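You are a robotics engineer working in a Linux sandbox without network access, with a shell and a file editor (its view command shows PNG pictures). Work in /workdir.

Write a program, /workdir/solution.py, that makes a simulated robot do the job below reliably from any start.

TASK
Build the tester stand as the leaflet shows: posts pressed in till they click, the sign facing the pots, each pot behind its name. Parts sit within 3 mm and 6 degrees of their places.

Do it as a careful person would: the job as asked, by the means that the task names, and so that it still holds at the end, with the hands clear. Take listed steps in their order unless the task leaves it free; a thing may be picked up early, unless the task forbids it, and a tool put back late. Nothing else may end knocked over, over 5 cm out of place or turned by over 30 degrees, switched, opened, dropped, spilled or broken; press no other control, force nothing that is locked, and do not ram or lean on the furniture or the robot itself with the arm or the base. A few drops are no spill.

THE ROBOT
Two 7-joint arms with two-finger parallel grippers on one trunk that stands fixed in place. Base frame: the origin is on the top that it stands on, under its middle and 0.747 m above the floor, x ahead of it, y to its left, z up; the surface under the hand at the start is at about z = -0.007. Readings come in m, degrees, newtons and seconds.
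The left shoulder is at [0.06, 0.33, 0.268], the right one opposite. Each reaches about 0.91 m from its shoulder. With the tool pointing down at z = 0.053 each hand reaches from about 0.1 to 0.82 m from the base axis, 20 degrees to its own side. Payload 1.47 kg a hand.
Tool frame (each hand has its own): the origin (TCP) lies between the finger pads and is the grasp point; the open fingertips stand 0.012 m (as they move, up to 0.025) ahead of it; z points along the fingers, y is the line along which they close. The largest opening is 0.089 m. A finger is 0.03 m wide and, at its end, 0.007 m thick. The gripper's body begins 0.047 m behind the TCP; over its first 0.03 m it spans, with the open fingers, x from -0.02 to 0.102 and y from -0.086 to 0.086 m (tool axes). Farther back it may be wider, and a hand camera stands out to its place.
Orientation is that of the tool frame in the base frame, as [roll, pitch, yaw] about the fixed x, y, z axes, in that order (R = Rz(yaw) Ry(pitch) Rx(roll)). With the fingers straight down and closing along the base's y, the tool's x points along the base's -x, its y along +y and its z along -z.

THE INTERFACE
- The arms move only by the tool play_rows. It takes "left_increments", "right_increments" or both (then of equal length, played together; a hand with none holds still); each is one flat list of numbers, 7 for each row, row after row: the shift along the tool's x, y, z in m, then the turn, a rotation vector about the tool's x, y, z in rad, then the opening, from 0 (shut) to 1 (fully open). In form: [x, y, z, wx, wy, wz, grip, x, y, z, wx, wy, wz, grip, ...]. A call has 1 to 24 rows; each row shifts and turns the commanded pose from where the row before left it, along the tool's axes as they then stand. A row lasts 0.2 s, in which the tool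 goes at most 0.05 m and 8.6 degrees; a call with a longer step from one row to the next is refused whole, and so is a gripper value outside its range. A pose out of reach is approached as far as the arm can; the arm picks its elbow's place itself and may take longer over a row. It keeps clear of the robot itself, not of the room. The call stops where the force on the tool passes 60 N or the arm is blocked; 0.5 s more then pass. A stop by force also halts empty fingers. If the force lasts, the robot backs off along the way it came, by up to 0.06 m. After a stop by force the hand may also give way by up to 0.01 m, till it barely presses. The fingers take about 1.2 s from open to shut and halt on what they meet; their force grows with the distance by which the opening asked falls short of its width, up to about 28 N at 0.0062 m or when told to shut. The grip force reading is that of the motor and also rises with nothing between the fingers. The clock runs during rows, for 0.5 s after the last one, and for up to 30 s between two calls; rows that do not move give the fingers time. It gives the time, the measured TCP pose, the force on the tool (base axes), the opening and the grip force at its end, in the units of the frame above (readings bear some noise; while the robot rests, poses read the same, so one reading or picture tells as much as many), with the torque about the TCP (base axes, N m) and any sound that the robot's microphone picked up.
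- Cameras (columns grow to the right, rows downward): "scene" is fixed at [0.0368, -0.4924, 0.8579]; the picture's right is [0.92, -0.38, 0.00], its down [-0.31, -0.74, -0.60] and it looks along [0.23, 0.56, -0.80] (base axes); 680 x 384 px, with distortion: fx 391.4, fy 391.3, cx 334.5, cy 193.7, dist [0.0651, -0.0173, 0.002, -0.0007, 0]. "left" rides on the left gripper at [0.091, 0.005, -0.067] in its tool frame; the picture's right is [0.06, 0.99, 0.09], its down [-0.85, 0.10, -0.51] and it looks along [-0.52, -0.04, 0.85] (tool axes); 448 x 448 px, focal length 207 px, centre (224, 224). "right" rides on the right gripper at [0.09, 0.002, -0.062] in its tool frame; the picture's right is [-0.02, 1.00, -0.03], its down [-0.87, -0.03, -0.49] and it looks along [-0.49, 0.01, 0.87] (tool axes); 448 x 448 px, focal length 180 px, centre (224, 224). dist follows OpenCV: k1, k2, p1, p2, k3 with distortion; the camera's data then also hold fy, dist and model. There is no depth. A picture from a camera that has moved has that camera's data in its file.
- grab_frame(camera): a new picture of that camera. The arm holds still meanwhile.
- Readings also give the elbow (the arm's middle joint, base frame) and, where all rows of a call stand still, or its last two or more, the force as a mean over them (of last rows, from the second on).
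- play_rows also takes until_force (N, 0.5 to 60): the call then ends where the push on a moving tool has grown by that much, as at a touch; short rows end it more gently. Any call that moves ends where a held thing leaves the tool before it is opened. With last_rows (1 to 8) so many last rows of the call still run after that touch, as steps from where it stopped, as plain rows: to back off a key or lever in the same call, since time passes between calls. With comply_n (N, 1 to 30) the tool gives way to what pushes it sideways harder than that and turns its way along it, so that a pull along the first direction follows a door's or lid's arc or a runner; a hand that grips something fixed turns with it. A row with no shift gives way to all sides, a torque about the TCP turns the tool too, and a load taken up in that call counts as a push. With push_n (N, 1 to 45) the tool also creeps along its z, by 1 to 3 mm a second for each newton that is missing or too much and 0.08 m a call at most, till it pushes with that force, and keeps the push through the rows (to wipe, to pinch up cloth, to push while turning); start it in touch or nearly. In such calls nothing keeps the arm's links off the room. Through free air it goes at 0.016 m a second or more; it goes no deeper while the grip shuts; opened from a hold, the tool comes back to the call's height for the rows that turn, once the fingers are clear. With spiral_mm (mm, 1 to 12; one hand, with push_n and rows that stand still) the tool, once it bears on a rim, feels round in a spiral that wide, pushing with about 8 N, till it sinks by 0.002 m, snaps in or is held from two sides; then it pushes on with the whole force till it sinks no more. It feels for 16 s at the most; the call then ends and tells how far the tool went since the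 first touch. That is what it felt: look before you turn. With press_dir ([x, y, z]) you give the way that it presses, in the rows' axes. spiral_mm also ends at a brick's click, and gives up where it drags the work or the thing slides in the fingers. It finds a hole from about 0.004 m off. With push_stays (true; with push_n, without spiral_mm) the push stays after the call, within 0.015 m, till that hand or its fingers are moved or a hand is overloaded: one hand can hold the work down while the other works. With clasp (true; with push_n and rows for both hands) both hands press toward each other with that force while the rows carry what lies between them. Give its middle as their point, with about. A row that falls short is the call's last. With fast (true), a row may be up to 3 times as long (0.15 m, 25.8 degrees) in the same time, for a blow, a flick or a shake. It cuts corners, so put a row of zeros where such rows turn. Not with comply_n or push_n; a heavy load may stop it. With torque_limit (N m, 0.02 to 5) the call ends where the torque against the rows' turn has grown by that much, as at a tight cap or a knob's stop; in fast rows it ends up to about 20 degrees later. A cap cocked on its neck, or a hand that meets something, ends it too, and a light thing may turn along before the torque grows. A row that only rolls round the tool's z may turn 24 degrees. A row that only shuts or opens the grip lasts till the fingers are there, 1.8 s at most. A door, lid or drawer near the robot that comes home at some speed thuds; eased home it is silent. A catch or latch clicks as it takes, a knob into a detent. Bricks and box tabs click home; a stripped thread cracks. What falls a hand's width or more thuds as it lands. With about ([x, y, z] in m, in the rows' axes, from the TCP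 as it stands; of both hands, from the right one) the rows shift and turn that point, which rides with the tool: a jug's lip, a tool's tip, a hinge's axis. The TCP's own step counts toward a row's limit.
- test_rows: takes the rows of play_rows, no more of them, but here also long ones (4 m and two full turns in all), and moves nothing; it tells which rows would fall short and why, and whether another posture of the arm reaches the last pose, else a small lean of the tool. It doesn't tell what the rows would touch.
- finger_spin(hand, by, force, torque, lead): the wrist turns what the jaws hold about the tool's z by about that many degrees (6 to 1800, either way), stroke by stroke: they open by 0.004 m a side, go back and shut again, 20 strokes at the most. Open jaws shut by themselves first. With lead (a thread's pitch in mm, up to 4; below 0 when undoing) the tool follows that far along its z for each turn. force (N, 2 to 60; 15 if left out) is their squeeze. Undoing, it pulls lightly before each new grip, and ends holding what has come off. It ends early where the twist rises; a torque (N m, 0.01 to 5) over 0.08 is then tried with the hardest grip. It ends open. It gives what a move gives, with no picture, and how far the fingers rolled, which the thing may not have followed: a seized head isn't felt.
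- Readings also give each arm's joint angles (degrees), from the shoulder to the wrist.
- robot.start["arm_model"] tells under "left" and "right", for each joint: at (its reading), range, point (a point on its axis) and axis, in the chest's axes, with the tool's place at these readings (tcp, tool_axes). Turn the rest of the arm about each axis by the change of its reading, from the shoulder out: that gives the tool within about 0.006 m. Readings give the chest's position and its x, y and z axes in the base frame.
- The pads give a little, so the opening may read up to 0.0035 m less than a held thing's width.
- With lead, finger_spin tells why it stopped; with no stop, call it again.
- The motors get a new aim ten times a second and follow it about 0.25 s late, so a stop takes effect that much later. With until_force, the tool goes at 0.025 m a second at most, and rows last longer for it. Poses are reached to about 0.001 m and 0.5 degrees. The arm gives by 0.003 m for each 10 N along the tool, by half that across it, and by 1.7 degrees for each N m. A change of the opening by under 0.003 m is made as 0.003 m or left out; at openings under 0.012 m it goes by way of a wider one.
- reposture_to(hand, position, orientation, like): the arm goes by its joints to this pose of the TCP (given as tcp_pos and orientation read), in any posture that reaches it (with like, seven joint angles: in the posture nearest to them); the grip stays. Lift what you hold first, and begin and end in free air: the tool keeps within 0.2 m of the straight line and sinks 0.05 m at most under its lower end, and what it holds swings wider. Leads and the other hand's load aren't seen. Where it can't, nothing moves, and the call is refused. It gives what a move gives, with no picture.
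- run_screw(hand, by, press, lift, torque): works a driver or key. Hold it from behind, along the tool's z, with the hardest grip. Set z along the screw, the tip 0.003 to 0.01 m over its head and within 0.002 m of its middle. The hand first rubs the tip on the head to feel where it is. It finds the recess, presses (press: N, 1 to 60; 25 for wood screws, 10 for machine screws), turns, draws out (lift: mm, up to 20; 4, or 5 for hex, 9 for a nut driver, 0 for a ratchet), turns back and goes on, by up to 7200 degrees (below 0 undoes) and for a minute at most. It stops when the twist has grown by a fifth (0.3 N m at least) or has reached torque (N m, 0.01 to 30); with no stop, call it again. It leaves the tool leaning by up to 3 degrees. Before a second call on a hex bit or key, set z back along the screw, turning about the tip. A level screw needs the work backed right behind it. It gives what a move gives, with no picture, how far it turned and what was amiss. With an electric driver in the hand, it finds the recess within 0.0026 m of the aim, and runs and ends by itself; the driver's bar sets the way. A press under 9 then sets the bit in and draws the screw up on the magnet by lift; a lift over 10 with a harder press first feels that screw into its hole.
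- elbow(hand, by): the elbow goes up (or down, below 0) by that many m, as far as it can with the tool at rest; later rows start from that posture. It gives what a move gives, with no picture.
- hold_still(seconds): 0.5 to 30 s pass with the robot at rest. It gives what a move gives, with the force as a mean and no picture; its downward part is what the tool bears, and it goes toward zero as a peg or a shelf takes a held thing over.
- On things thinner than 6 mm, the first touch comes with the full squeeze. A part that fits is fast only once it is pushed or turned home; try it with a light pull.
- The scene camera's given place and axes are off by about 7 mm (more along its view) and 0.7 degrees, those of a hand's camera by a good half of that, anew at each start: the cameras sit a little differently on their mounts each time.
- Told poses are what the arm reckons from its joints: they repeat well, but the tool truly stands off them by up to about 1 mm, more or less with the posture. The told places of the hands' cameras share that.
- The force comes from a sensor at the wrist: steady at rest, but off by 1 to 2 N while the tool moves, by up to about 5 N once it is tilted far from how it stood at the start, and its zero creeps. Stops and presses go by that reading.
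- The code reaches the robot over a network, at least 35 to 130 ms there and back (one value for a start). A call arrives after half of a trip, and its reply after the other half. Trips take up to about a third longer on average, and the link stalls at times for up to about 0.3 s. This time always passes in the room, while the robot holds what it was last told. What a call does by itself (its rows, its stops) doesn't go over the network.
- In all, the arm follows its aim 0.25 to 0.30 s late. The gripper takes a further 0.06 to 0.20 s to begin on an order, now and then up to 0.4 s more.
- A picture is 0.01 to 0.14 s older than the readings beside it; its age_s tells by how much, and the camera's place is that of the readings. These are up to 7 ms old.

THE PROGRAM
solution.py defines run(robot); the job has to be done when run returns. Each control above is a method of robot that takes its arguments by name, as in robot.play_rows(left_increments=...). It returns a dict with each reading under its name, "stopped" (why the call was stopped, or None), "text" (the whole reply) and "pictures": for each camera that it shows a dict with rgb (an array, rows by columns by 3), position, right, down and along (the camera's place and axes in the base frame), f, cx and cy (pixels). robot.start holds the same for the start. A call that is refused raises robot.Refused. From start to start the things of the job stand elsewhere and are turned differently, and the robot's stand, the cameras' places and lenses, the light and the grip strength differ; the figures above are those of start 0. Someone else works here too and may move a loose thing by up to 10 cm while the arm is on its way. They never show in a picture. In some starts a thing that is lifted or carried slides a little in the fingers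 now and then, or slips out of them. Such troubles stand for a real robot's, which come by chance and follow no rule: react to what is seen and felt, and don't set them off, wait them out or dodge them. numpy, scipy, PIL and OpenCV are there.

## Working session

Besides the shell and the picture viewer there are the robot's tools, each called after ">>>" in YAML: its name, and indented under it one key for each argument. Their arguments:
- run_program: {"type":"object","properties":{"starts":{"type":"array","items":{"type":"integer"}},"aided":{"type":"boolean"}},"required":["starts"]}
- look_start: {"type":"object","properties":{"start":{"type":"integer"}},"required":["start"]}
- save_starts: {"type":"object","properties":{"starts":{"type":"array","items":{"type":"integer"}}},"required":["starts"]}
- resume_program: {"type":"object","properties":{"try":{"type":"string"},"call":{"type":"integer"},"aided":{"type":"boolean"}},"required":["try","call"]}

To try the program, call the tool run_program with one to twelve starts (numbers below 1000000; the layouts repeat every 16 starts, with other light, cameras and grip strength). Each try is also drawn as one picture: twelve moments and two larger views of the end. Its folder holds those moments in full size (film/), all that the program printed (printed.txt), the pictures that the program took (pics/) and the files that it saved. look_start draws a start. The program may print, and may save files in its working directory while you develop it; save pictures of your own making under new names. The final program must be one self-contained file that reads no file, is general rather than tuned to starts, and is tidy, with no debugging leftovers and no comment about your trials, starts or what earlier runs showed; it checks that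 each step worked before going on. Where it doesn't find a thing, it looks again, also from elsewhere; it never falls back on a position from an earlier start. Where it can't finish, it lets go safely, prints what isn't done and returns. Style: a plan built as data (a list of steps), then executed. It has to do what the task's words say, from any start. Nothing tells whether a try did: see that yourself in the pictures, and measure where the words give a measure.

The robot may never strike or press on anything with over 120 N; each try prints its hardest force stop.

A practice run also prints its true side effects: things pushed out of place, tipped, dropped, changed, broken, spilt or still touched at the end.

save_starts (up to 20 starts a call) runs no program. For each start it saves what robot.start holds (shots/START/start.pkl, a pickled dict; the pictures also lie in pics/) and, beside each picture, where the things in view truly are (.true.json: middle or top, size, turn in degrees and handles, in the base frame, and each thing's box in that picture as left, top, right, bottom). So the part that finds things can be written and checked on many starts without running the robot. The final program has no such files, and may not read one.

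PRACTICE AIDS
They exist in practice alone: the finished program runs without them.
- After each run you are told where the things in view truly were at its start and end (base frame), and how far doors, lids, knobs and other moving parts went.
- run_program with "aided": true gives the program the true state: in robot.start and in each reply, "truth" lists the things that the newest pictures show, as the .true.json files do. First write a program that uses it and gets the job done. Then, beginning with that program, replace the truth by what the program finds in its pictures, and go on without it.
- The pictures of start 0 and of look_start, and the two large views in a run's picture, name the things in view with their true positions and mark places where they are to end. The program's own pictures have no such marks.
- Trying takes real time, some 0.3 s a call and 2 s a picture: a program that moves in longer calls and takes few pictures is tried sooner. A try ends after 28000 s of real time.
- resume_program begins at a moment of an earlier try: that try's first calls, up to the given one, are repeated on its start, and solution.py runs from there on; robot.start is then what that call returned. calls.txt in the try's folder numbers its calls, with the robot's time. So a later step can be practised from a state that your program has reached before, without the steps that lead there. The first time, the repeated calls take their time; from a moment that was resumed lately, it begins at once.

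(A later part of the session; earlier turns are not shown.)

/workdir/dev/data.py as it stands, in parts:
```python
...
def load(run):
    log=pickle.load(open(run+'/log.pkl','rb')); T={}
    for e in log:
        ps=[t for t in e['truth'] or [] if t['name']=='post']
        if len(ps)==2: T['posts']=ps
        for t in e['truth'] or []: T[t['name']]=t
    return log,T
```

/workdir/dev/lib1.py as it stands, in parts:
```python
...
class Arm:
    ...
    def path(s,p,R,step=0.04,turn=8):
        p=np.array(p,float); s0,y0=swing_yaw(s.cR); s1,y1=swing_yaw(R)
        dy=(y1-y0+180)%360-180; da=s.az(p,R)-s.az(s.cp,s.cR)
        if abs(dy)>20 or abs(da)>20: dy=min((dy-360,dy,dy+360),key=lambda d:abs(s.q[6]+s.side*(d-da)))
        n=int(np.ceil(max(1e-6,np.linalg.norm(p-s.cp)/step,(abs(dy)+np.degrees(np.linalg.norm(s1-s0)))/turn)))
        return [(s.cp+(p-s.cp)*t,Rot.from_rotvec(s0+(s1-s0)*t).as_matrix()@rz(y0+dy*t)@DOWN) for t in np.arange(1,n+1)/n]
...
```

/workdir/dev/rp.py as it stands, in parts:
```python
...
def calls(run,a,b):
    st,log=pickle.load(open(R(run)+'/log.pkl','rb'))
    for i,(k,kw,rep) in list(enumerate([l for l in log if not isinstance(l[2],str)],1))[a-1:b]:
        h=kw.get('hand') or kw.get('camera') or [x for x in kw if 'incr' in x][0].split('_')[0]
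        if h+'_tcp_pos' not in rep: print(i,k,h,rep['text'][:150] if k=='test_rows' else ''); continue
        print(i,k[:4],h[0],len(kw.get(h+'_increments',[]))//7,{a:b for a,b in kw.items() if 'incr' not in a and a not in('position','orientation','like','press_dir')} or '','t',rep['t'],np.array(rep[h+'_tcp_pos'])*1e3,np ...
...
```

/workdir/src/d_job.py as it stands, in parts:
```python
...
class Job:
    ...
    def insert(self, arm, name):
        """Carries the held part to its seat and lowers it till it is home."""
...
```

```bash
cd /workdir && cat src/c_motion.py
```

```text
# ---------------------------------------------------------------- the arms

DOWN = ry(180)
UPPER_ARM, FOREARM, WRIST_OFFSET, TOOL_LENGTH = 0.298, 0.351, 0.076, 0.247
UPPER_KINK, FOREARM_KINK = 10.2, 12.7
INNER_REACH = 0.24
CEILING = 0.29
SIDE_STIFFNESS = 6.7 / MM


class Trouble(Exception):
    """A step went wrong in a way that another attempt may mend."""


def pointing(yaw, lean=0):
    """The fingers down; at yaw 0 the camera is on the robot's side, and a lean tips them away from it."""
    return rz(yaw) @ ry(-lean) @ DOWN


def tilt_and_yaw(pose):
    tilt = swing(-UP, pose[:3, 2])
    return tilt, heading((twist([0, 0, 0, *-tilt]) @ pose @ DOWN)[:3, 0])


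def step_between(a, b):
    """The shift and rotation vector from pose a to pose b, in the axes of a."""
    step = inv(a) @ b
    return np.r_[place(step), Rotation.from_matrix(step[:3, :3]).as_rotvec()]


def distance(a, b):
    """How far two poses are apart, in mm and in degrees."""
    step = step_between(a, b)
    return np.array([norm(step[:3]) / MM, norm(step[3:]) / DEG])


def dot(a, b):
    return (a * b).sum(-1, keepdims=True)


def corner(a, b, opposite):
    """The angle between the sides a and b of a triangle."""
    return np.arccos(np.clip((a * a + b * b - opposite * opposite) / (2 * a * b), -1, 1))


def bounds(part):
    return np.array([[part.cloud.min(0), part.cloud.max(0)]])


def column(x, y, radius):
    return np.vstack([ring(x, y, z, radius)[::3, :3] for z in span(0, 0.33, 0.02)])


def gaps(boxes, pose, cloud):
    """box_gaps for boxes that ride on a pose; points far from all of them are passed over."""
    points = apply(inv(pose), cloud)
    near = ((points > boxes[:, 0].min(0) - 0.03) & (points < boxes[:, 1].max(0) + 0.03)).all(1)
    return box_gaps(boxes, points[near])


HAND_BODY = hand_boxes(FULL_OPENING)[10:]
Posture = namedtuple("Posture", "slew lift swivel elbow twist bend roll")
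Route = namedtuple("Route", "room up start end down")


class Arm:
    """One arm. `pose` is the tool's measured pose, `aim` the commanded one, `load` what it holds."""

    def __init__(self, robot, name):
        self.robot, self.name, self.side = robot, name, 1 if name == "left" else -1
        self.shoulder = np.add(robot.start["chest position"], robot.start["arm_model"][name]["point"][0])
        self.neighbour = self.shoulder * (1, -1, 1) + grid((0, 0.035, 0.07), [0], (0, -0.06))
        self.column = column(*self.shoulder[:2], 0.06)
        self.mount, self.clicks, self.parked, self.load = np.eye(4), 0, False, None
        self.read(robot.start)
        self.aim, self.grip = self.pose, self.opening
        self.eye = apply(inv(self.pose), robot.start["pictures"][name]["position"])

    def read(self, reply):
        def reading(key):
            return np.array(reply[f"{self.name}_{key}"], float)

        turn = Rotation.from_euler("xyz", reading("orientation"), degrees=True)
        self.pose = frame(turn.as_matrix(), reading("tcp_pos"))
        self.force, self.elbow, self.opening = reading("contact_force"), reading("elbow"), float(reading("opening"))
        self.clicks += any(word in str(reply.get("heard")) for word in ("snap", "click"))

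    def view(self):
        picture = self.robot.grab_frame(camera=self.name)["pictures"][self.name]
        return View(picture, self.pose, self.opening, self.mount)

    def holds(self, part):
        return self.grip == 0 and max(0.4 * part.width, part.width - 4 * MM) < self.opening < part.width + 5 * MM

    def bearing(self, point):
        return heading(point - self.shoulder)

    def posture(self, poses):
        """The joint angles at a pose, or at each of a stack of poses, with the elbow straight up."""
        x, y, z = (poses[..., :3, k] for k in range(3))
        flange = place(poses) - TOOL_LENGTH * z - self.shoulder
        forearm = unit(unit(flange * (1, 1, 0)) - UP)
        for _ in range(8):
            wrist = flange - WRIST_OFFSET * unit(forearm - z * dot(forearm, z))
            out, stretch = unit(wrist * (1, 1, 0)), norm(wrist, axis=-1, keepdims=True)
            lift = np.arccos(wrist[..., 2:] / stretch) - corner(UPPER_ARM, stretch, FOREARM) - UPPER_KINK * DEG
            elbow = np.pi - corner(UPPER_ARM, FOREARM, stretch) + (UPPER_KINK + FOREARM_KINK) * DEG
            forearm = unit(forearm + 3 * (out * np.sin(lift + elbow) + UP * np.cos(lift + elbow)))
        across = np.cross(UP, out)
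        twist = np.arctan2(dot(z, across), dot(z, np.cross(across, forearm)))
        angles = (-self.side * np.arctan2(out[..., 1:2], out[..., :1]), lift, 0 * lift, elbow, -self.side * twist,
                  np.arccos(dot(forearm, z)), self.side * np.arctan2(dot(forearm, y), dot(forearm, x)))
        return Posture(*(a[..., 0] / DEG for a in angles))

    def crowding(self, poses):
        """By how much the hand comes too near the other arm's shoulder at each pose."""
        points = ((self.neighbour - place(poses)[..., None, :]) @ poses[..., :3, :3])[..., None, :]
        out = np.maximum(np.maximum(HAND_BODY[:, 0] - points, points - HAND_BODY[:, 1]), 0)
        return np.maximum(0.075 - norm(out, axis=-1).min((-1, -2)), 0)

    def strain(self, poses):
        """How awkward each pose is for the arm; infinite where it is out of the question."""
        slew, _, _, elbow, twist, bend, roll = self.posture(poses)
        tilt = np.arccos(np.clip(-poses[..., 2, 2], -1, 1)) / DEG
        strain = (tilt / 50) ** 2 + tilt / 40 + abs(roll) / 600 + np.maximum(abs(roll) - 140, 0) / 20
        crowding = self.crowding(poses)
        strain += np.maximum(30 - bend, 0) / 10 + np.maximum(elbow - 176, 0) / 3 + crowding / (3 * MM)
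        possible = (tilt < 96) & (abs(slew) < 110) & (45 < elbow) & (elbow < 188) & (abs(twist) < 135)
        possible &= crowding < 8 * MM
        possible &= poses[..., 2, 3] - TOOL_LENGTH * (1 + poses[..., 2, 2]) < CEILING + MM
        return np.where(possible & (bend > 12) & (abs(roll) < 168), strain, np.inf)

    def outline(self):
        """Points on the hand, its load and the forearm as they stand."""
        wrist = apply(self.pose, (0, 0, -TOOL_LENGTH))
        forearm = wrist + span(0, 1, 0.06)[:, None, None] * (self.elbow - wrist) + 0.05 * grid(*[(-1, 1)] * 3)
        hand = np.vstack([Hand(self.opening).cloud, cloud_of([self.load] if self.load else [])])
        return np.vstack([apply(self.pose, hand), forearm.reshape(-1, 3)])

    def outward(self, pose):
        """The pose, moved away from a shoulder if it is too near for the hand and its load to turn there."""
        out = (place(pose) - self.shoulder) * (1, 1, 0)
        pose = shift(*unit(out) * max(0, INNER_REACH - norm(out))) @ pose
        while self.load and gaps(bounds(self.load.part), pose @ self.load.pose, self.column).min() < 0.015:
            pose = shift(*unit(out) * 0.007) @ pose
        while self.crowding(pose) > 0:
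            pose = shift(0.007, 0.007 * self.side, 0) @ pose
        return pose

    def climb(self, pose, height):
        """Poses from a pose up to that height, bearing away from the other arm's shoulder."""
        path = [pose]
        for rise in np.diff(span(0, max(0, height - pose[2, 3]), 0.03)):
            path.append(raised(path[-1], rise))
            while self.crowding(path[-1]) > self.crowding(pose):
                path[-1] = shift(0, 3 * MM * self.side, 0) @ path[-1]
        return path

    def crossing(self, start, end, shares):
        """Poses on the way from one pose to another; the hand turns the way in which the wrist has room."""
        (tilt, yaw), (end_tilt, end_yaw) = tilt_and_yaw(start), tilt_and_yaw(end)
        here, there = self.posture(start), self.posture(end)
        rough = self.side * (there.roll - here.roll - there.slew + here.slew)
        turn = rough + wrap(end_yaw - yaw - rough)
        a, b = np.r_[place(start), tilt], np.r_[place(end), end_tilt]
        return [self.outward(twist(a + (b - a) * t) @ pointing(yaw + turn * t)) for t in shares]

    def rows(self, poses):
        steps = [step_between(a, b) for a, b in zip([self.aim, *poses], poses)]
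        grip = min(1.0, self.grip / FULL_OPENING)
        return {f"{self.name}_increments": [float(value) for step in steps for value in (*step, grip)]}

    def reaches(self, pose):
        return "every row is in reach" in self.robot.test_rows(**self.rows([pose]))["text"]

    def divided(self, waypoints, pace):
        """The waypoints cut into rows of at most pace mm."""
        poses = []
        for a, b in zip([self.aim, *waypoints], waypoints):
            count = int(np.ceil((distance(a, b) / (pace, 8.2)).max() - 1e-4))
            poses += [a @ twist(step_between(a, b) * (k + 1) / count) for k in range(count)]
        return poses

    def play(self, poses, **options):
        """Plays a row for each pose; gives the reason if the robot stops before the last."""
        for start in range(0, len(poses), 24):
            try:
                reply = self.robot.play_rows(**self.rows(poses[start:start + 24]), **options)
            except self.robot.Refused as refusal:
                raise Trouble(f"a move was refused: {refusal}") from refusal
            self.read(reply)
            if reply["stopped"]:
                return reply["stopped"]
            self.aim = poses[start:start + 24][-1]
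        return None

    def check_arrival(self, pose, stopped):
        miss = distance(self.pose, pose)
        self.aim = self.pose if stopped or (miss > (1.2, 0.8)).any() else pose
        if stopped or (miss > (8, 4)).any():
            raise Trouble(f"the {self.name} arm stopped: {stopped or 'it fell short'}")

    def move(self, *waypoints, pace=40):
        """Goes through free air in straight lines."""
        if any(distance(self.aim, pose).max() > 0.05 for pose in waypoints):
            self.check_arrival(waypoints[-1], self.play(self.divided(waypoints, pace) + [waypoints[-1]]))

    def swing_to(self, pose):
        """Goes through free air by the joints, which keeps the elbow up."""
        orientation = Rotation.from_matrix(pose[:3, :3]).as_euler("xyz", degrees=True)
        try:
            reply = self.robot.reposture_to(hand=self.name, position=place(pose).tolist(),
                                            orientation=orientation.tolist(), like=list(map(float, self.posture(pose))))
        except self.robot.Refused:
            self.move(*self.crossing(self.aim, pose, (0.25, 0.5, 0.75)), pose, pace=30)
        else:
            self.read(reply)
            self.check_arrival(pose, reply["stopped"])

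    def steady(self, pose):
        """Goes to a pose close by, then takes up what the joints' friction leaves over."""
        self.move(pose, pace=10)
        if (distance(self.pose, pose) > (0.3, 0.3)).any():
            self.play([self.aim @ inv(self.pose) @ pose] * 2)
        self.aim = frame(pose, (*place(pose)[:2], self.pose[2, 3]))

    def lower(self, depth, force, pace):
        """Goes straight down, but stops at a touch; tells whether it touched."""
        stopped = self.play(self.divided([raised(self.aim, -depth)], pace), until_force=force)
        if stopped or distance(self.pose, self.aim)[0] > 8:
            self.aim = raised(self.aim, self.pose[2, 3] - self.aim[2, 3])
        return bool(stopped)

    def push(self, free_force, limit):
        """Pushes down harder and harder, taking up the arm's sideways give, till it clicks or the limit is reached."""
        clicks, start = self.clicks, self.pose
        for _ in range(22):
            load = self.force - free_force
            if self.clicks > clicks or load[2] > limit or distance(start, self.pose)[0] > 12:
                break
            aside = place(start) - place(self.pose) + load / SIDE_STIFFNESS
            self.play([shift(*aside[:2], -1.8 * MM) @ self.aim] * 2)

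    def feel_round(self):
        """Lets a part that bears on a rim feel for its hole."""
        self.play([self.aim] * 6, push_n=10, spiral_mm=4, press_dir=(-self.aim[2, :3]).tolist())
        self.aim = self.pose

    def rise(self, height, pace=20):
        """Goes straight up, also out of a touch."""
        stopped = self.play(self.divided([raised(self.aim, height)], pace) + [raised(self.aim, height)])
        if stopped or (distance(self.pose, self.aim) > (1.2, 0.8)).any():
            self.aim = self.pose

    def open_to(self, width):
        if abs(width - self.grip) > MM:
            self.grip = width
            self.play([self.aim] * 2)

    def outlook(self, target, yaw, reach, lean, ahead):
        """The pose from which the camera sees the target from that far, so many degrees toward the fingers."""
        turn = pointing(yaw, lean)
        return self.outward(frame(turn, target - apply(turn, self.eye + reach * ry(-ahead)[:3, 2])))

    def route(self, end, cloud):
        """The lowest arch to a pose that keeps the hand and its load well clear of the cloud, else the clearest."""
        riders = [(hand_boxes(max(self.grip, self.opening)), np.eye(4))]
        if self.load:
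            sway = 0.08 * norm(apply(self.load.pose, self.load.part.cloud), axis=1).max()
            riders.append((bounds(self.load.part) + [[-sway], [sway]], self.load.pose))
        routes = []
        for height in span(min(self.aim[2, 3], end[2, 3], CEILING), CEILING, 0.012):
            up, down = self.climb(self.aim, height), self.climb(end, height)[::-1]
            across = self.crossing(self.outward(up[-1]), self.outward(down[0]), span(0, 1, 0.04))
            room = min(gaps(boxes, pose @ seat, cloud).min()
                       for pose in (up[-1], *across, down[0]) for boxes, seat in riders)
            routes.append(Route(room, up, across[0], across[-1], down))
            if room > 0.026:
                break
        return max(routes, key=lambda route: route.room)

    def travel(self, end, cloud):
        _, up, a, b, down = self.route(end, cloud)
        roll = abs(self.posture(a).roll - self.posture(b).roll)
        legs = max(1, norm(place(b) - place(a)) / 0.14, angle(a[:3, 2], b[:3, 2]) / 25, roll / 50 if self.load else 0)
        self.parked = False
        self.move(*up, a, pace=30)
        for pose in self.crossing(a, b, span(0, 1, 1 / legs)[1:]):
            self.swing_to(pose)
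        self.move(*down, pace=30)


# ---------------------------------------------------------------- choosing grips

PAD_MIDDLE = 14 * MM
PAD_CORNERS = np.array([(11, 14), (16, 10.5)]) * MM
Site = namedtuple("Site", "pose cloud floor")
Option = namedtuple("Option", "cost tool opening")


def ways_to_hold(part, sideways):
    """Ways to hold a part: a cost, and the tool's pose in the part's frame.

    A hold for a round part on its side puts the pads' lowest corner past the part's axis, at so
    many mm along it.
    """
    pads = []
    if sideways:
        for (along, cost), lean, (past, more) in itertools.product(
                part.corners_mm, (35, 42, 50, 58, 65, 72, 80, 90), ((8.5, 0), (3.5, 1.2))):
            across, down = (PAD_CORNERS @ ry(lean)[::2, ::2].T * (1, -1)).T
            low = across.argmax()
            pads.append((cost + more, 0, across[low] - past * part.k, along * part.k - down[low], lean))
    else:
        for (rank, tips), along, lean in itertools.product(enumerate(part.tips_mm), part.along_mm, part.leans):
            height = tips * part.k + (PAD_CORNERS @ (np.sin(lean * DEG), np.cos(lean * DEG))).max()
            pads.append((0.5 * rank + abs(along) / 60, along * part.k, 0, height, lean))
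    for cost, along, aside, height, lean in pads:
        for way, spin in itertools.product((1, -1) if lean else (1,), (0,) if len(part.same) > 1 else (0, 180)):
            pad = shift(along, 0, height) @ rz(spin) @ shift(way * max(0, aside), 0, 0) @ ry(way * lean)
            for flip in (0, 180) if sideways and not part.reversible else (0,):
                yield cost, rx(flip) @ pad @ DOWN @ shift(0, 0, PAD_MIDDLE - fingertip(part.width))


def options(arm, part, hold, site, plays):
    """The ways in which the hand can have a part at a site in that hold, best first."""
    part_poses = site.pose @ part.same
    tools = part_poses @ hold
    tips = apply(tools, box_corners(hand_boxes(part.width + 2 * plays[0])[:2]))[..., 2].min(1)
    askew, lying = abs(tools[:, 2, 1]), abs(site.pose[2, 2]) < 0.5
    scrapes = lying & (askew > 0.08) & (tips < apply(site.pose, part.cloud)[:, 2].min())
    costs = np.where((askew < 0.33) & ~scrapes, arm.strain(tools) + 2 * askew * lying, np.inf)
    found = []
    for index in np.flatnonzero(costs < np.inf):
        tool, rated = tools[index], []
        if gaps(hand_boxes(part.width)[:2], tool, site.cloud).min() < -MM:
            continue
        for play in plays:
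            boxes = hand_boxes(part.width + 2 * play)
            room = gaps(boxes, tool, site.cloud)
            body = min(room[FINGER_BOXES:].min(), gaps(boxes[10:], hold, part.cloud).min() + 4 * MM,
                       apply(tool, box_corners(boxes[FINGER_BOXES:]))[:, 2].min() - site.floor)
            fingers = room[:FINGER_BOXES].min()
            if fingers > 0.7 * MM and body > 4 * MM:
                cramp = max(0, 1 - fingers / 0.007) + max(0, 1 - body / 0.02) + 0.4 * (1 - play / plays[0])
                rated.append(Option(costs[index] + 2.5 * cramp, tool, part.width + 2 * play))
                if cramp == 0:
                    break
        found += sorted(rated, key=lambda option: option.cost)[:1]
    return sorted(found, key=lambda option: option.cost)


def transfers(arm, part, sources, target):
    """The options (each with its source's pose) for taking a part so that it can be set down at the target."""
    pairs = []
    for source in sources:
        sideways = isinstance(part, Round) and min(abs(source.pose[2, 2]), abs(target.pose[2, 2])) < 0.6
        for cost, hold in sorted(ways_to_hold(part, sideways), key=lambda entry: entry[0]):
            least = cost + sum(arm.strain(site.pose @ part.same @ hold).min() for site in (source, target))
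            if least < min([20] + [pair[0] + 1 for pair in pairs]):
                picks = options(arm, part, hold, source, (8 * MM, 5 * MM, 3 * MM))[:4]
                puts = options(arm, part, hold, target, (3.5 * MM,))[:1] if picks else []
                pairs += [(cost + pick.cost + put.cost, source.pose, pick) for pick in picks for put in puts]
    return [pair[1:] for pair in sorted(pairs, key=lambda pair: pair[0])]


def level_grip(part, goal, held, tool):
    """The tool's pose that has a held part at its goal; for a round part, the one nearest to `tool`."""
    if isinstance(part, Round):
        goal = frame(aligned(tool @ held, 2, goal[:3, 2]), place(goal))
    return goal @ inv(held)
```

```bash
cd /workdir && export OPENBLAS_NUM_THREADS=1 && grep -n -i "test:\|can't\|looking" runs/020_start52/printed.txt | cut -c1-330 | head -50; cat dev/hook.py
```

```text
47:the lemongrass pot seems to have moved; looking again
53:the lemongrass pot can't be set down as it is held; looking again
59:the lemongrass pot can't be set down as it is held; looking again
65:the lemongrass pot can't be set down as it is held; looking again
71:the lemongrass pot can't be set down as it is held; looking again
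77:the lemongrass pot can't be set down as it is held; looking again


# ======== dev hook
import pickle as _pk, time as _tm, traceback as _tb
np.set_printoptions(precision=1, suppress=True, linewidth=220)
_LOG=[]; _VIEWS=[]; _S={'t':0,'truth':{},'job':None,'n':0}
def _f(p): return '[%s]'%' '.join('%.1f'%v for v in np.ravel(p))
def _pose(T): return '%s yaw %.1f tilt %.1f'%(_f(place(T)/MM),heading(T[:3,0]),angle(T[:3,2],UP))
def _tool(T): 
    t,y=tilt_and_yaw(T); return '%s yaw %.0f tilt %.0f'%(_f(place(T)/MM),y,norm(t)/DEG)
def _say(*a): print('%d|%.0f'%(_S['n'],_S['t']),*a)
class _Tap:
    def __init__(s,r): s.r=r; s.start=r.start; s.Refused=r.Refused
    def __getattr__(s,k):
        def call(**kw):
            try: rep=getattr(s.r,k)(**kw)
            except s.r.Refused as e:
                _LOG.append((k,kw,str(e))); _say('REFUSED',k,str(e)[:200]); raise
            _S['n']+=1; _S['t']=rep.get('t',_S['t'])
            keep=dict(rep)
            if rep.get('pictures'): keep['pictures']={c:{**p,'rgb':cv2.imencode('.png',np.asarray(p['rgb']))[1]} for c,p in rep['pictures'].items()}
            _LOG.append((k,kw,keep))
            if k=='test_rows' and 'every row is in reach' not in rep['text']: _say('  test:',rep['text'][:170].replace('\n',' '))
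            if rep.get('heard'): _say('  heard',rep['heard'])
            if rep.get('stopped') and 'as was asked' not in rep['stopped']: _say('  stopped',rep['stopped'][:150])
            if k=='grab_frame': _S['truth']=rep.get('truth')
            return rep
        return call
def _wrap(cls,name,after=None,before=None):
    old=getattr(cls,name)
    def new(*a,**k):
        if before: before(*a,**k)
        r=old(*a,**k)
        if after: after(r,*a,**k)
        return r
    new.__name__=name; setattr(cls,name,new)
_TN={'left post':'post','right post':'post','shelf':'top shelf','sign':'sign','cup':'spatula cup','base':'tester stand base','lemongrass pot':'lemongrass tester','turmeric pot':'turmeric tester','vanilla pot':'vanilla tester'}
def _err(name,T):
    c=[t for t in _S['truth'] or [] if t['name']==_TN[name]]
    if not c: return ''
    t=min(c,key=lambda t:norm(place(T)-t['centre'])); return 'ERR %s tyaw %s ttilt %s'%(_f((place(T)-t['centre'])/MM),t.get('yaw'),t.get('tilt'))
def _insp(r,j,name,*a):
    T=j.things[name].pose; off=''
    if name in j.seats and j.seats[name].host in j.things:
        o=inv(j.seat_pose(name))@T
        if norm(place(o))<.03: off='OFF %s'%_pose(o)
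    _say('inspect',name,'v%d'%(len(_VIEWS)-1),off or _pose(T),'q%.2f'%judge(j.parts[name],T,_S['views'],j.others(name)).score,_err(name,T))
def _slim():
    if _S.get('replay') and len(_VIEWS)>16:
        for k in ('hsv','edge_distance'): _VIEWS[-17][0].__dict__.pop(k,None)
_wrap(Job,'inspect',_insp)
_wrap(Job,'look_around',lambda r,*a:_S.update(views=r))
_wrap(Arm,'view',lambda r,a:_VIEWS.append((r,dict(_S['job'].things),_S['truth']) if _S.get('replay') else None) or _slim())
_META=[]
def _meta(r,a):
    j=_S['job']; _META.append(dict(i=len(_LOG)-1,n=_S['n'],hand=a.name,tool=a.pose,opening=a.opening,mount=a.mount,things={k:t.pose for k,t in j.things.items() if k in j.parts and k not in j.lost},load=a.load and a.load.pose,name=_S.get('name'),table=j.table,scale=j.parts and j.parts['base'].k/MM))
_wrap(Arm,'view',_meta)
_wrap(Job,'mount',None,lambda j,n:_S.update(name=n))
_wrap(Job,'__init__',lambda r,j,*a:_S.update(job=j))
_wrap(Job,'measure',lambda r,j,h:_say('calibrated',h,_pose(j.things['base'].pose),'s %.4f'%(j.parts['base'].k/MM),_err('base',j.things['base'].pose)))
_wrap(Job,'survey',lambda r,j,h:_say('survey',h,'missing',[n for n in j.parts if n in j.lost and j.seats.get(n,['right'])[0]==h]))
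_wrap(Job,'confirm',lambda r,j,n,*a:n not in j.lost or _say('  LOST',n,'v%d'%(len(_VIEWS)-1)))
_wrap(Job,'choose',lambda r,j,n,*a:_say(' choose',r[0].name,_tool(r[1].tool),'cost %.1f open %.0f'%(r[1].cost,r[1].opening/MM),'' if not r[2] else 'STOPOVER '+_pose(a[0][r[2]])))
_wrap(Job,'pick',lambda r,j,arm,n,*a:_S.update(v0=len(_VIEWS)-1) or _say(' picked v%d open %.1f/%.1f'%(len(_VIEWS)-1,arm.opening/MM,j.parts[n].width/MM)))
_wrap(Arm,'lower',lambda r,a,d,*k:_say('  lower %.1f went %.1f'%(d/MM,(_S['z']-a.pose[2,3])/MM),'F',_f(a.force)),lambda a,*k:_S.update(z=a.pose[2,3]))
_wrap(Arm,'push',lambda r,a,f,*k:_say('  push went',_f((place(a.pose)-_S['p'])/MM),'F',_f(a.force-f)),lambda a,*k:_S.update(p=place(a.pose)))
_HOLD=[]
def _ch(r,j,arm,name,*a):
    _HOLD.append((name,_S['v'],len(_VIEWS),_S['held'],_S['look'],arm.load.pose,arm.pose,_S['v0']))
    _say('  hold v%d+%d'%(_S['v'],len(_VIEWS)-_S['v']-1),_tool(arm.pose),'slid',_f(step_between(_S['held'],arm.load.pose)[:3]/MM),'%.1f'%distance(_S['held'],arm.load.pose)[1],_err(name,arm.pose@arm.load.pose),'mytilt %.1f'%angle((arm.pose@arm.load.pose)[:3,2],UP))
_wrap(Job,'check_hold',_ch,lambda j,arm,*a:_S.update(held=arm.load.pose,look=j.held_look,v=len(_VIEWS)))
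_wrap(Job,'check_host',lambda r,j,arm,n:(not r or distance(_S['host'],j.seat_pose(n))[0]>1) and _say('  host',r,_f((place(j.seat_pose(n))-place(_S['host']))/MM)),lambda j,arm,n:_S.update(host=j.seat_pose(n)))
_wrap(Job,'stand_down',None,lambda *a:print(_tb.format_exc()[-600:]))
def _final(robot):
    T=sum([l[2].get('truth') or [] for l in _LOG if l[0]=='grab_frame'][-3:],[]); j=_S['job']
    if not any(t['name']==_TN['base'] for t in T) or not j.parts: return
    b=[t for t in T if t['name']==_TN['base']][0]; B=frame(j.things['base'].pose,b['centre']); k=j.parts['base'].k; bad=[]; worst=0
    for n,s in j.seats.items():
        p=np.array([s.x,s.y,9+s.z])+((0,46,62) if s.host=='shelf' else 0); c=[t for t in T if t['name']==_TN[n]]
        if not c: bad.append(n+' unseen'); continue
        t=min(c,key=lambda t:norm(apply(B,p*k)-t['centre'])); e=(apply(inv(B),t['centre'])-p*k)/MM; worst=max(worst,norm(e))
        if norm(e)>2.5 or min(t['tilt'],180-t['tilt'] if 'post' in n else 99)>3 or (n in('sign','shelf') and abs(wrap(t['yaw']-b['yaw']))>3): bad.append('%s %s yaw %s tilt %s'%(n,_f(e),t['yaw'],t['tilt']))
    _say('FINAL worst %.1f'%worst,bad,len(j.clicked))
_CHAOS=[]
def _drop(r,a,*k):
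    n=_S.get('name')
    if a.load and n in _S['drop']:
        _S['drop'][n]-=1
        if _S['drop'][n]<0 or k==():
            del _S['drop'][n]; _say('CHAOS drop',n,_tool(a.pose)); a.open_to(a.opening+.008); a.rise(.06*(k==())+.001); a.open_to(0); raise Trouble('dropped')
_wrap(Arm,'swing_to',_drop)
_wrap(Job,'check_hold',None,lambda j,a,*k:_drop(0,a))
PLAN=[Step(getattr(Job,s.action.__name__),*s[1:]) for s in PLAN]
_run=run
def run(robot):
    _S['replay']=getattr(robot,'__dict__',{}).get('replay')
    g=np.random.default_rng(int(np.asarray(robot.start['pictures']['scene']['rgb']).sum())); _S['drop']={str(g.choice(c)):int(g.integers(0,3)) for c in _CHAOS}
    try: _run(_Tap(robot)); _final(_Tap(robot))
    except Exception: print(_tb.format_exc())
    finally:
        import resource; _say('end, cpu %.0f views %d rss %d'%(_tm.process_time(),len(_VIEWS),resource.getrusage(0).ru_maxrss//1000))
        if not getattr(robot,'__dict__',{}).get('replay'): _pk.dump((robot.start,_LOG),open('log.pkl','wb')); _pk.dump(_META,open('meta.pkl','wb')); print('.'+' '*2600+'.')
```

```bash
cd /workdir && export OPENBLAS_NUM_THREADS=1 && sed -n 40,60p runs/020_start52/printed.txt | cut -c1-230; cat dev/rp.py; python3 -c "
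import sys; sys.path.insert(0,'dev'); from rp import *
calls('020_52',385,408)"
```

```text
316|436   lower 45.2 went 45.6 F [0.2 -0.4 -0.1]
319|438  picked v71 open 40.8/41.2
338|464   hold v73+1 [290.8 81.6 147.9] yaw 109 tilt 16 slid [-0.0 -0.8 -6.2] 0.4 ERR [-0.3 0.7 0.2] tyaw -59.0 ttilt 0 mytilt 0.4
341|470   lower 39.8 went 27.4 F [-0.8 0.6 0.3]
351|483 inspect cup v77 OFF [1.1 0.5 2.2] yaw -69.4 tilt 0.0 q0.92 ERR [0.1 -0.2 1.3] tyaw -59.0 ttilt 0
358|492 inspect lemongrass pot v80 [226.0 -128.6 18.4] yaw -0.0 tilt 0.0 q0.92 ERR [0.0 -0.6 0.4] tyaw -162.0 ttilt 0
358|492  choose right [225.7 -126.2 43.2] yaw -83 tilt 16 cost 0.5 open 62 
the lemongrass pot seems to have moved; looking again
372|514   LOST lemongrass pot v84
378|523 inspect lemongrass pot v87 [300.5 -173.9 18.7] yaw -0.0 tilt 0.0 q0.93 ERR [0.5 -0.9 0.7] tyaw -161.0 ttilt 0
378|523  choose right [302.5 -172.6 43.5] yaw -148 tilt 16 cost 0.5 open 62 
385|536   lower 45.2 went 44.9 F [-0.2 -0.5 0.0]
388|538  picked v90 open 46.5/46.1
the lemongrass pot can't be set down as it is held; looking again
402|561   lower 48.0 went 33.1 F [-0.5 -0.6 0.2]
411|574 inspect lemongrass pot v93 [296.4 -175.8 18.2] yaw 112.1 tilt 0.0 q0.93 ERR [0.4 -0.8 0.2] tyaw -157.0 ttilt 0
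411|574  choose right [298.4 -174.4 43.0] yaw -144 tilt 16 cost 0.5 open 62 
418|588   lower 45.4 went 45.8 F [0.1 -0.3 -0.2]
421|589  picked v96 open 46.5/46.1
the lemongrass pot can't be set down as it is held; looking again
435|613   lower 48.0 went 33.5 F [0.1 -0.3 0.0]
# from rp import *; G=replay(run[,code]) -> namespace after the replay (G['_VIEWS'], G['_S']['job'])
import pickle,cv2,numpy as np,io,contextlib,glob,os
np.set_printoptions(precision=1,suppress=True,linewidth=220)
class End(BaseException): pass
class Fake:
    class Refused(Exception): pass
    def __init__(s,run,upto=1e9):
        s.start,s.log=pickle.load(open(run+'/log.pkl','rb')); s.i=0; s.replay=True; s.upto=upto
    def __getattr__(s,k):
        def call(**kw):
            if s.i>=min(len(s.log),s.upto) or s.log[s.i][0]!=k: raise End((s.i,k))
            rep=s.log[s.i][2]; s.i+=1
            if isinstance(rep,str): raise s.Refused(rep)
            if rep.get('pictures'): rep={**rep,'pictures':{c:{**p,'rgb':cv2.imdecode(p['rgb'],1)} for c,p in rep['pictures'].items()}}
            return rep
        return call
def R(n): return n if '/' in n else glob.glob('runs/'+n.replace('_','_start'))[0]
def code(extra=''):
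    G={'__name__':'sol'}; exec(''.join(open('src/'+f).read() for f in sorted(os.listdir('src')) if f.endswith('.py'))+extra,G); return G
def replay(run,upto=1e9,new=False,quiet=True):
    run=R(run); G={'__name__':'sol'}; exec(open('solution.py' if new else run+'/solution.py').read().split('# ======== dev hook')[0]+(open('dev/hook.py').read() if new or '_slim' not in open(run+'/solution.py').read() else open(run+'/solution.py').read().split('# ======== dev hook')[1]),G)
    with contextlib.redirect_stdout(io.StringIO()) if quiet else contextlib.nullcontext():
        try: G['run'](Fake(run,upto))
        except End as e: print('replay ended',e)
    return G
def draw(G,v,things,sc=1.,crop=None,size=200,plain=False):
    im=cv2.resize((255*(v.image[...,::-1]/255)**.75).astype(np.uint8),None,fx=sc,fy=sc,interpolation=cv2.INTER_CUBIC)
    things=[t for t in (things.values() if isinstance(things,dict) else things) if hasattr(t[0],'edges')]
    for t in [] if plain else things:
        part,T=t; E,_=G['edges_in_view'](part,T,v,[o for o in things if o is not t])
        if len(E)<3: continue
        m=v.match(T,E,2)
        for p,a,b in zip(v.pixels(G['apply'](T,E[:,:3])),m.weight,m.offset):
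            cv2.circle(im,tuple(int(round(q)) for q in (p+.5)*sc-.5),1 if sc>1.3 else 0,(0,255,0) if a>.5 and abs(b)<1.1 else (0,0,255),-1)
    if crop is not None:
        c=np.clip((v.pixels(np.array(crop))*sc).astype(int),size,im.shape[0]-size); im=im[c[1]-size:c[1]+size,c[0]-size:c[0]+size]
    return np.ascontiguousarray(im)
def sheet(ims,cols=3,out='v/a.png'):
    ims=list(ims); ims+=[0*ims[0]]*(-len(ims)%cols); cv2.imwrite(out,np.vstack([np.hstack(ims[i:i+cols]) for i in range(0,len(ims),cols)]))
def calls(run,a,b):
    st,log=pickle.load(open(R(run)+'/log.pkl','rb'))
    for i,(k,kw,rep) in list(enumerate([l for l in log if not isinstance(l[2],str)],1))[a-1:b]:
        h=kw.get('hand') or kw.get('camera') or [x for x in kw if 'incr' in x][0].split('_')[0]
        if h+'_tcp_pos' not in rep: print(i,k,h,rep['text'][:150] if k=='test_rows' else ''); continue
        print(i,k[:4],h[0],len(kw.get(h+'_increments',[]))//7,{a:b for a,b in kw.items() if 'incr' not in a and a not in('position','orientation','like','press_dir')} or '','t',rep['t'],np.array(rep[h+'_tcp_pos'])*1e3,np.array(rep[h+'_orientation']),'F',rep[h+'_contact_force'],'o %.1f'%(rep[h+'_opening']*1e3),'q',np.round(rep[h+'_joint angles']).astype(int),(rep['stopped'] or '')[:60])
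def disk_views(G,run,hand):
    "views of one hand rebuilt from pics/ (open fingers assumed), calibrated on the first seven"
    import json
    fs=sorted(glob.glob(R(run)+'/pics/*_%s.png'%hand),key=lambda f:int(os.path.basename(f).split('_')[0]))[1:]
    vs=[]
    for f in fs:
        p=json.load(open(f[:-3]+'json')); p['rgb']=cv2.imread(f)[...,::-1]
        cam=G['frame'](G['Rotation'].from_matrix(np.c_[p['right'],p['down'],p['along']]).as_matrix(),p['position'])
        M=G['frame'](G['Rotation'].from_matrix(np.c_[[0,1,0],[-.866,0,-.5],[-.5,0,.866]]).as_matrix(),(.09,0,-.065))
        vs.append(G['View'](p,cam@np.linalg.inv(M),.0887,np.eye(4)))
    s=list(G['refit_sightings']([(v,G['find_base'](v,G['Base'](1),.011,G['span'](.84,1.16,.02))) for v in vs[:7]])); c=G['solve_mount'](s)
    for v in vs: v.remount(c.mount)
    return vs,c
class Run:
    "Run(G,'015_1'): .meta[i] (hand,tool,things,load,name,truth), .view(i), .parts, .things(i)"
    def __init__(s,G,run):
        s.G=G; s.dir=R(run); s.start,s.log=pickle.load(open(s.dir+'/log.pkl','rb')); s.meta=pickle.load(open(s.dir+'/meta.pkl','rb'))
        for m in s.meta: m['truth']=s.log[m['i']][2].get('truth')
        k=s.scale=s.meta[-1]['scale']; s.table=s.meta[-1]['table']; g=lambda n:G[n]
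        s.parts={'base':g('Base')(k),'shelf':g('Shelf')(k),'sign':g('Sign')(k),'lemongrass pot':g('Pot')(k,g('GREEN')),'cup':g('Cup')(k,g('GREY')),**dict.fromkeys(g('WARM_POTS'),g('Pot')(k,g('ORANGE_BROWN'))),**dict.fromkeys(g('POSTS'),g('Post')(k,g('DARK_BROWN'))),**dict.fromkeys(g('HOLDERS'),g('Holder')(k))}
    def view(s,i):
        m=s.meta[i]; p=s.log[m['i']][2]['pictures'][m['hand']]
        return s.G['View']({**p,'rgb':cv2.imdecode(p['rgb'],1)},m['tool'],m['opening'],m['mount'])
    def things(s,i,*no): return {k:s.G['Thing'](s.parts[k],T) for k,T in s.meta[i]['things'].items() if k not in no and k in s.parts}
    def true(s,i,name,near):
        TN={'left post':'post','right post':'post','shelf':'top shelf','cup':'spatula cup','base':'tester stand base'}
        c=[t for t in s.meta[i]['truth'] or [] if t['name']==TN.get(name,name.replace(' pot',' tester'))]
        return min(c,key=lambda t:np.linalg.norm(near-t['centre'])) if c else None
def runs(pat): return sorted(os.path.dirname(f) for f in glob.glob('runs/%s*/meta.pkl'%pat))
def carries(r):
    "(name, first view, last own view before any correction, side view or None, true slide in the tool frame mm, true tilt - believed tilt)"
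    G=r.G; M=r.meta; inv=np.linalg.inv
    for i,m in enumerate(M):
        if m['load'] is not None and M[i-1]['load'] is None and M[i-1]['hand']==m['hand']:
            j=i
            while j+1<len(M) and M[j+1]['load'] is not None and M[j+1]['hand']==m['hand'] and j<i+2: j+=1
            if j==i: continue
            t=[r.true(k,m['name'],(M[k]['tool']@m['load'])[:3,3]) for k in (i,j)]
            if None in t: continue
            d=G['apply'](inv(M[j]['tool']),t[1]['centre'])-G['apply'](inv(m['tool']),t[0]['centre'])
            yield m['name'],i,j,(j+1 if j+1<len(M) and M[j+1]['hand']!=m['hand'] else None),d*1e3,min(t[1]['tilt'],180-t[1]['tilt'])
def job_at(G,r,i):
    "a Job in the state of view i (leaflet from the truth)"
    g=lambda n:G[n]; j=g('Job')(Fake(r.dir)); j.robot.log=None; j.parts=r.parts; j.table=r.table; j.things=r.things(i); j.lost=set(j.parts)-set(j.things)
    t=next(t for m in r.meta[:20] for t in m['truth'] or [] if 'leaflet' in t['name'])
    T=g('shift')(*t['centre'][:2],r.table)@g('rz')(t['yaw'])@g('shift')(0,-t['size'][1]/2,0)
    j.things['leaflet']=g('Thing')(g('Obstacle')(g('leaflet_points')(g('span')(-.6,.6,.04),g('span')(0,1,.04))-(0,.01,0)),T)
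    for n,x in zip(('lemongrass pot','turmeric pot','vanilla pot'),(-75,0,75)): j.seats[n]=j.seats[n]._replace(x=x)
    j.flat_spots=[g('place')(g('raised')(t.pose,-t.part.half)) for k,t in r.things(20).items() if 'pot' in k or k=='cup']
    m=r.meta[i]
    for h,a in j.arms.items(): a.aim=a.pose=g('frame')(g('pointing')(180),a.shoulder+(0,.37*a.side,-.03)); a.parked=True
    a=j.arms[m['hand']]; a.aim=a.pose=m['tool']; a.opening=a.grip=m['opening']
    if m['load'] is not None: a.load=g('Thing')(r.parts[m['name']],m['load']); a.grip=0
    j.use=lambda h:j.arms[h]
    return j
385 play r 12 {'until_force': 6} t 535.5 [ 302.  -172.7   43.8] [-180.    16.    32.4] F [-0.2, -0.5, 0.0] o 62.5 q [ 32  -1   1 152   0  46   0] 
386 grab_frame right 
387 play r 2  t 537.8 [ 302.1 -172.7   44. ] [-180.    15.9   32.4] F [-0.2, -0.3, 0.1] o 46.5 q [ 32  -1   1 152   0  45   0] 
388 grab_frame right 
389 play r 8  t 541.2 [ 302.2 -173.   231.5] [-180.    15.9   32.4] F [-0.1, -0.3, -0.7] o 46.5 q [ 33 -22   0 136   0  82   1] 
390 repo r 0 {'hand': 'right'} t 542.8 [276.9 -51.4 230.9] [-176.     4.    88.3] F [-0.3, -0.1, -0.8] o 46.5 q [ 51 -18   0 134   1  70 -37] 
391 repo r 0 {'hand': 'right'} t 544.4 [252.   68.9 231.3] [176.2   4.3 143.7] F [-0.3, -0.1, -1.5] o 46.0 q [ 60  -7   6 125  -5  59 -75] 
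392 repo r 0 {'hand': 'right'} t 546.0 [226.7 188.9 231.5] [-180.    15.8 -160. ] F [-0.1, -0.2, -0.9] o 46.0 q [  75    8    2  110  -17   55 -114] 
393 play r 9  t 546.9 [215.5 198.6 231.4] [ 180.    15.7 -160.2] F [-0.1, 0.1, -1.1] o 46.0 q [  76   10    3  108  -17   56 -113] 
394 play r 1  t 547.7 [216.  198.5 231.3] [ 180.    15.7 -160.2] F [-0.3, 0.2, -1.0] o 46.0 q [  75    9    3  108  -17   56 -113] 
395 play r 2  t 549.2 [223.2 191.3 231.6] [ 180.    15.7 -160.2] F [-0.5, 0.2, -0.9] o 46.0 q [  75    8    3  109  -17   55 -114] 
396 repo r 0 {'hand': 'right'} t 550.8 [249.3  69.8 223.1] [176.4   3.8 143.8] F [-0.3, -0.1, -0.9] o 46.0 q [ 68  -7  -1 126  -5  58 -74] 
397 repo r 0 {'hand': 'right'} t 552.4 [276.  -51.6 215.1] [-176.1    4.3   88. ] F [-0.2, -0.1, -0.6] o 46.0 q [ 52 -17   0 136   1  67 -36] 
398 repo r 0 {'hand': 'right'} t 554.0 [ 302.  -173.2  207.1] [-180.    15.8   32.3] F [0.0, -0.7, -0.7] o 46.0 q [ 33 -21   0 139   0  77   1] 
399 play r 6  t 555.8 [ 302.4 -173.1   75.9] [-180.    15.9   32.4] F [-0.5, -0.4, -0.6] o 46.0 q [ 32  -7   0 150   0  52   0] 
400 test_rows right every row is in reach
401 play r 2  t 557.0 [ 302.3 -172.1   76. ] [-180.    15.9   32.4] F [0.0, -0.4, -0.8] o 46.0 q [ 33  -6   0 150   0  52   0] 
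402 play r 24 {'until_force': 4} t 561.4 [ 301.6 -172.2   42.9] [-180.    15.9   32.4] F [-0.5, -0.6, 0.2] o 46.0 q [ 32  -1   1 152   0  45   0] stopped in row 19 (right hand): the force on the tool change
403 play r 2  t 562.7 [ 301.6 -172.2   42.9] [-180.    15.9   32.4] F [0.0, -0.4, -0.1] o 53.2 q [ 32  -1   1 152   0  45   0] 
404 play r 4  t 564.1 [ 301.5 -172.5  103.1] [-180.    15.9   32.3] F [-0.2, -0.5, -0.1] o 53.2 q [ 32 -11   1 149   0  58   0] 
405 repo r 0 {'hand': 'right'} t 566.9 [ 306.8 -175.9  139.6] [-179.9   -0.3  -66.9] F [-0.4, -0.1, -0.2] o 53.2 q [ 31 -29   2 160   1  49  98] 
406 play r 2  t 568.6 [ 306.8 -175.8  139.6] [-179.9   -0.3  -66.9] F [-0.2, 0.0, -0.2] o 88.7 q [ 31 -29   2 159   1  49  98] 
407 grab_frame right 
408 repo r 0 {'hand': 'right'} t 571.5 [ 301.5 -165.9  139. ] [179.9  -0.1  33.3] F [-0.3, -0.2, -0.2] o 88.7 q [ 34 -29   0 159   0  49   1] 
```

```bash
cd /workdir && export OPENBLAS_NUM_THREADS=1 && python3 -c "
import sys; sys.path.insert(0,'dev'); from rp import *
st,log=pickle.load(open(R('020_52')+'/log.pkl','rb'))
L=[l for l in log if not isinstance(l[2],str)]
for i in (392,393,394): print(i,L[i-1][2]['text'][:1500]); print(np.array(L[i-1][1].get('right_increments',[0]*7)).reshape(-1,7)[:3]*1000)
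"; sed -n 395,412p runs/020_start52/calls.txt | cut -c1-200
```

```text
392 t: 546.0
left_tcp_pos: [0.0604, 0.6993, 0.238]
left_orientation: [180.0, 0.3, 0.2]
left_contact_force: [-0.6, 0.4, 0.4]
left_torque: [-0.06, -0.08, -0.01]
left_opening: 0.0887
left_grasp_force: 0.1
left_joint angles: [-89.4, -19.8, -0.4, 135.1, -0.4, 64.6, -89.4]
left_elbow: [0.0589, 0.2798, 0.562]
right_tcp_pos: [0.2267, 0.1889, 0.2315]
right_orientation: [-180.0, 15.8, -160.0]
right_contact_force: [-0.1, -0.2, -0.9]
right_torque: [0.04, -0.04, 0.0]
right_opening: 0.046
right_grasp_force: 23.6
right_joint angles: [74.7, 8.0, 2.3, 109.6, -16.6, 54.8, -114.4]
right_elbow: [0.083, -0.2399, 0.5511]
chest position: [-0.0, -0.0, 0.268]
chest axes: [[1.0, 0.0, 0.0], [0.0, 1.0, 0.0], [0.0, 0.0, 1.0]]
[[0 0 0 0 0 0 0]]
393 t: 546.9
left_tcp_pos: [0.0606, 0.6992, 0.238]
left_orientation: [180.0, 0.3, 0.2]
left_contact_force: [-0.3, 0.4, 0.4]
left_torque: [-0.06, -0.04, 0.0]
left_opening: 0.0887
left_grasp_force: 0.0
left_joint angles: [-89.4, -19.8, -0.4, 135.1, -0.4, 64.6, -89.4]
left_elbow: [0.0589, 0.2798, 0.562]
right_tcp_pos: [0.2155, 0.1986, 0.2314]
right_orientation: [180.0, 15.7, -160.2]
right_contact_force: [-0.1, 0.1, -1.1]
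right_torque: [0.02, -0.02, 0.01]
right_opening: 0.046
right_grasp_force: 24.2
right_joint angles: [75.5, 9.5, 3.0, 107.7, -16.9, 55.7, -112.7]
right_elbow: [0.0818, -0.233, 0.5481]
right hand out of reach, approached as far as the arm can: row 1 (row 1: the arm would meet the other arm; short by 0.005 m and 0.0 degrees)
right joints allow a turn about the tool's z of: [40.0, -60.0]
chest position: [-0.0, -0.0, 0.268]
chest axes: [[1.0, 0.0, 0.0], [0.0, 1.0, 0.0], [0.0, 0.0, 1.0]]
[[ 8.1 17.9 -2.3  0.  -0.  -0.   0. ]
 [ 7.2  0.  25.4  0.   0.   0.   0. ]
 [ 7.2  0.  25.4 -0.   0.   0.   0. ]]
394 t: 547.7
left_tcp_pos: [0.0605, 0.6993, 0.238]
left_orientation: [180.0, 0.3, 0.2]
left_contact_force: [-0.6, 0.4, 0.3]
left_mean force: [-0.51, 0.36, 0.31]
left_torque: [-0.06, -0.08, -0.01]
left_opening: 0.0887
left_grasp_force: 0.1
left_joint angles: [-89.4, -19.7, -0.4, 135.1, -0.4, 64.6, -89.4]
left_elbow: [0.0589, 0.2798, 0.562]
right_tcp_pos: [0.216, 0.1985, 0.2313]
right_orientation: [180.0, 15.7, -160.2]
right_contact_force: [-0.3, 0.2, -1.0]
right_mean force: [-0.12, 0.05, -0.99]
right_torque: [-0.01, -0.05, -0.01]
right_opening: 0.046
right_grasp_force: 23.6
right_joint angles: [75.4, 9.4, 3.0, 107.8, -16.9, 55.6, -112.8]
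right_elbow: [0.0818, -0.2331, 0.5489]
right joints allow a turn about the tool's z of: [40.0, -60.0]
chest position: [-0.0, -0.0, 0.268]
chest axes: [[1.0, 0.0, 0.0], [0.0, 1.0, 0.0], [0.0, 0.0, 1.0]]
[[ 0.  0.  0. -0.  0.  0.  0.]]
395 549.2 s play_rows
396 550.8 s reposture_to
397 552.4 s reposture_to
398 554.0 s reposture_to
399 555.8 s play_rows
400 556.0 s test_rows
401 557.0 s play_rows
402 561.4 s play_rows
403 562.7 s play_rows
404 564.1 s play_rows
405 566.9 s reposture_to
406 568.6 s play_rows
407 568.7 s grab_frame
408 571.5 s reposture_to
409 571.6 s grab_frame
410 574.5 s reposture_to
411 574.6 s grab_frame
412 580.2 s reposture_to
```

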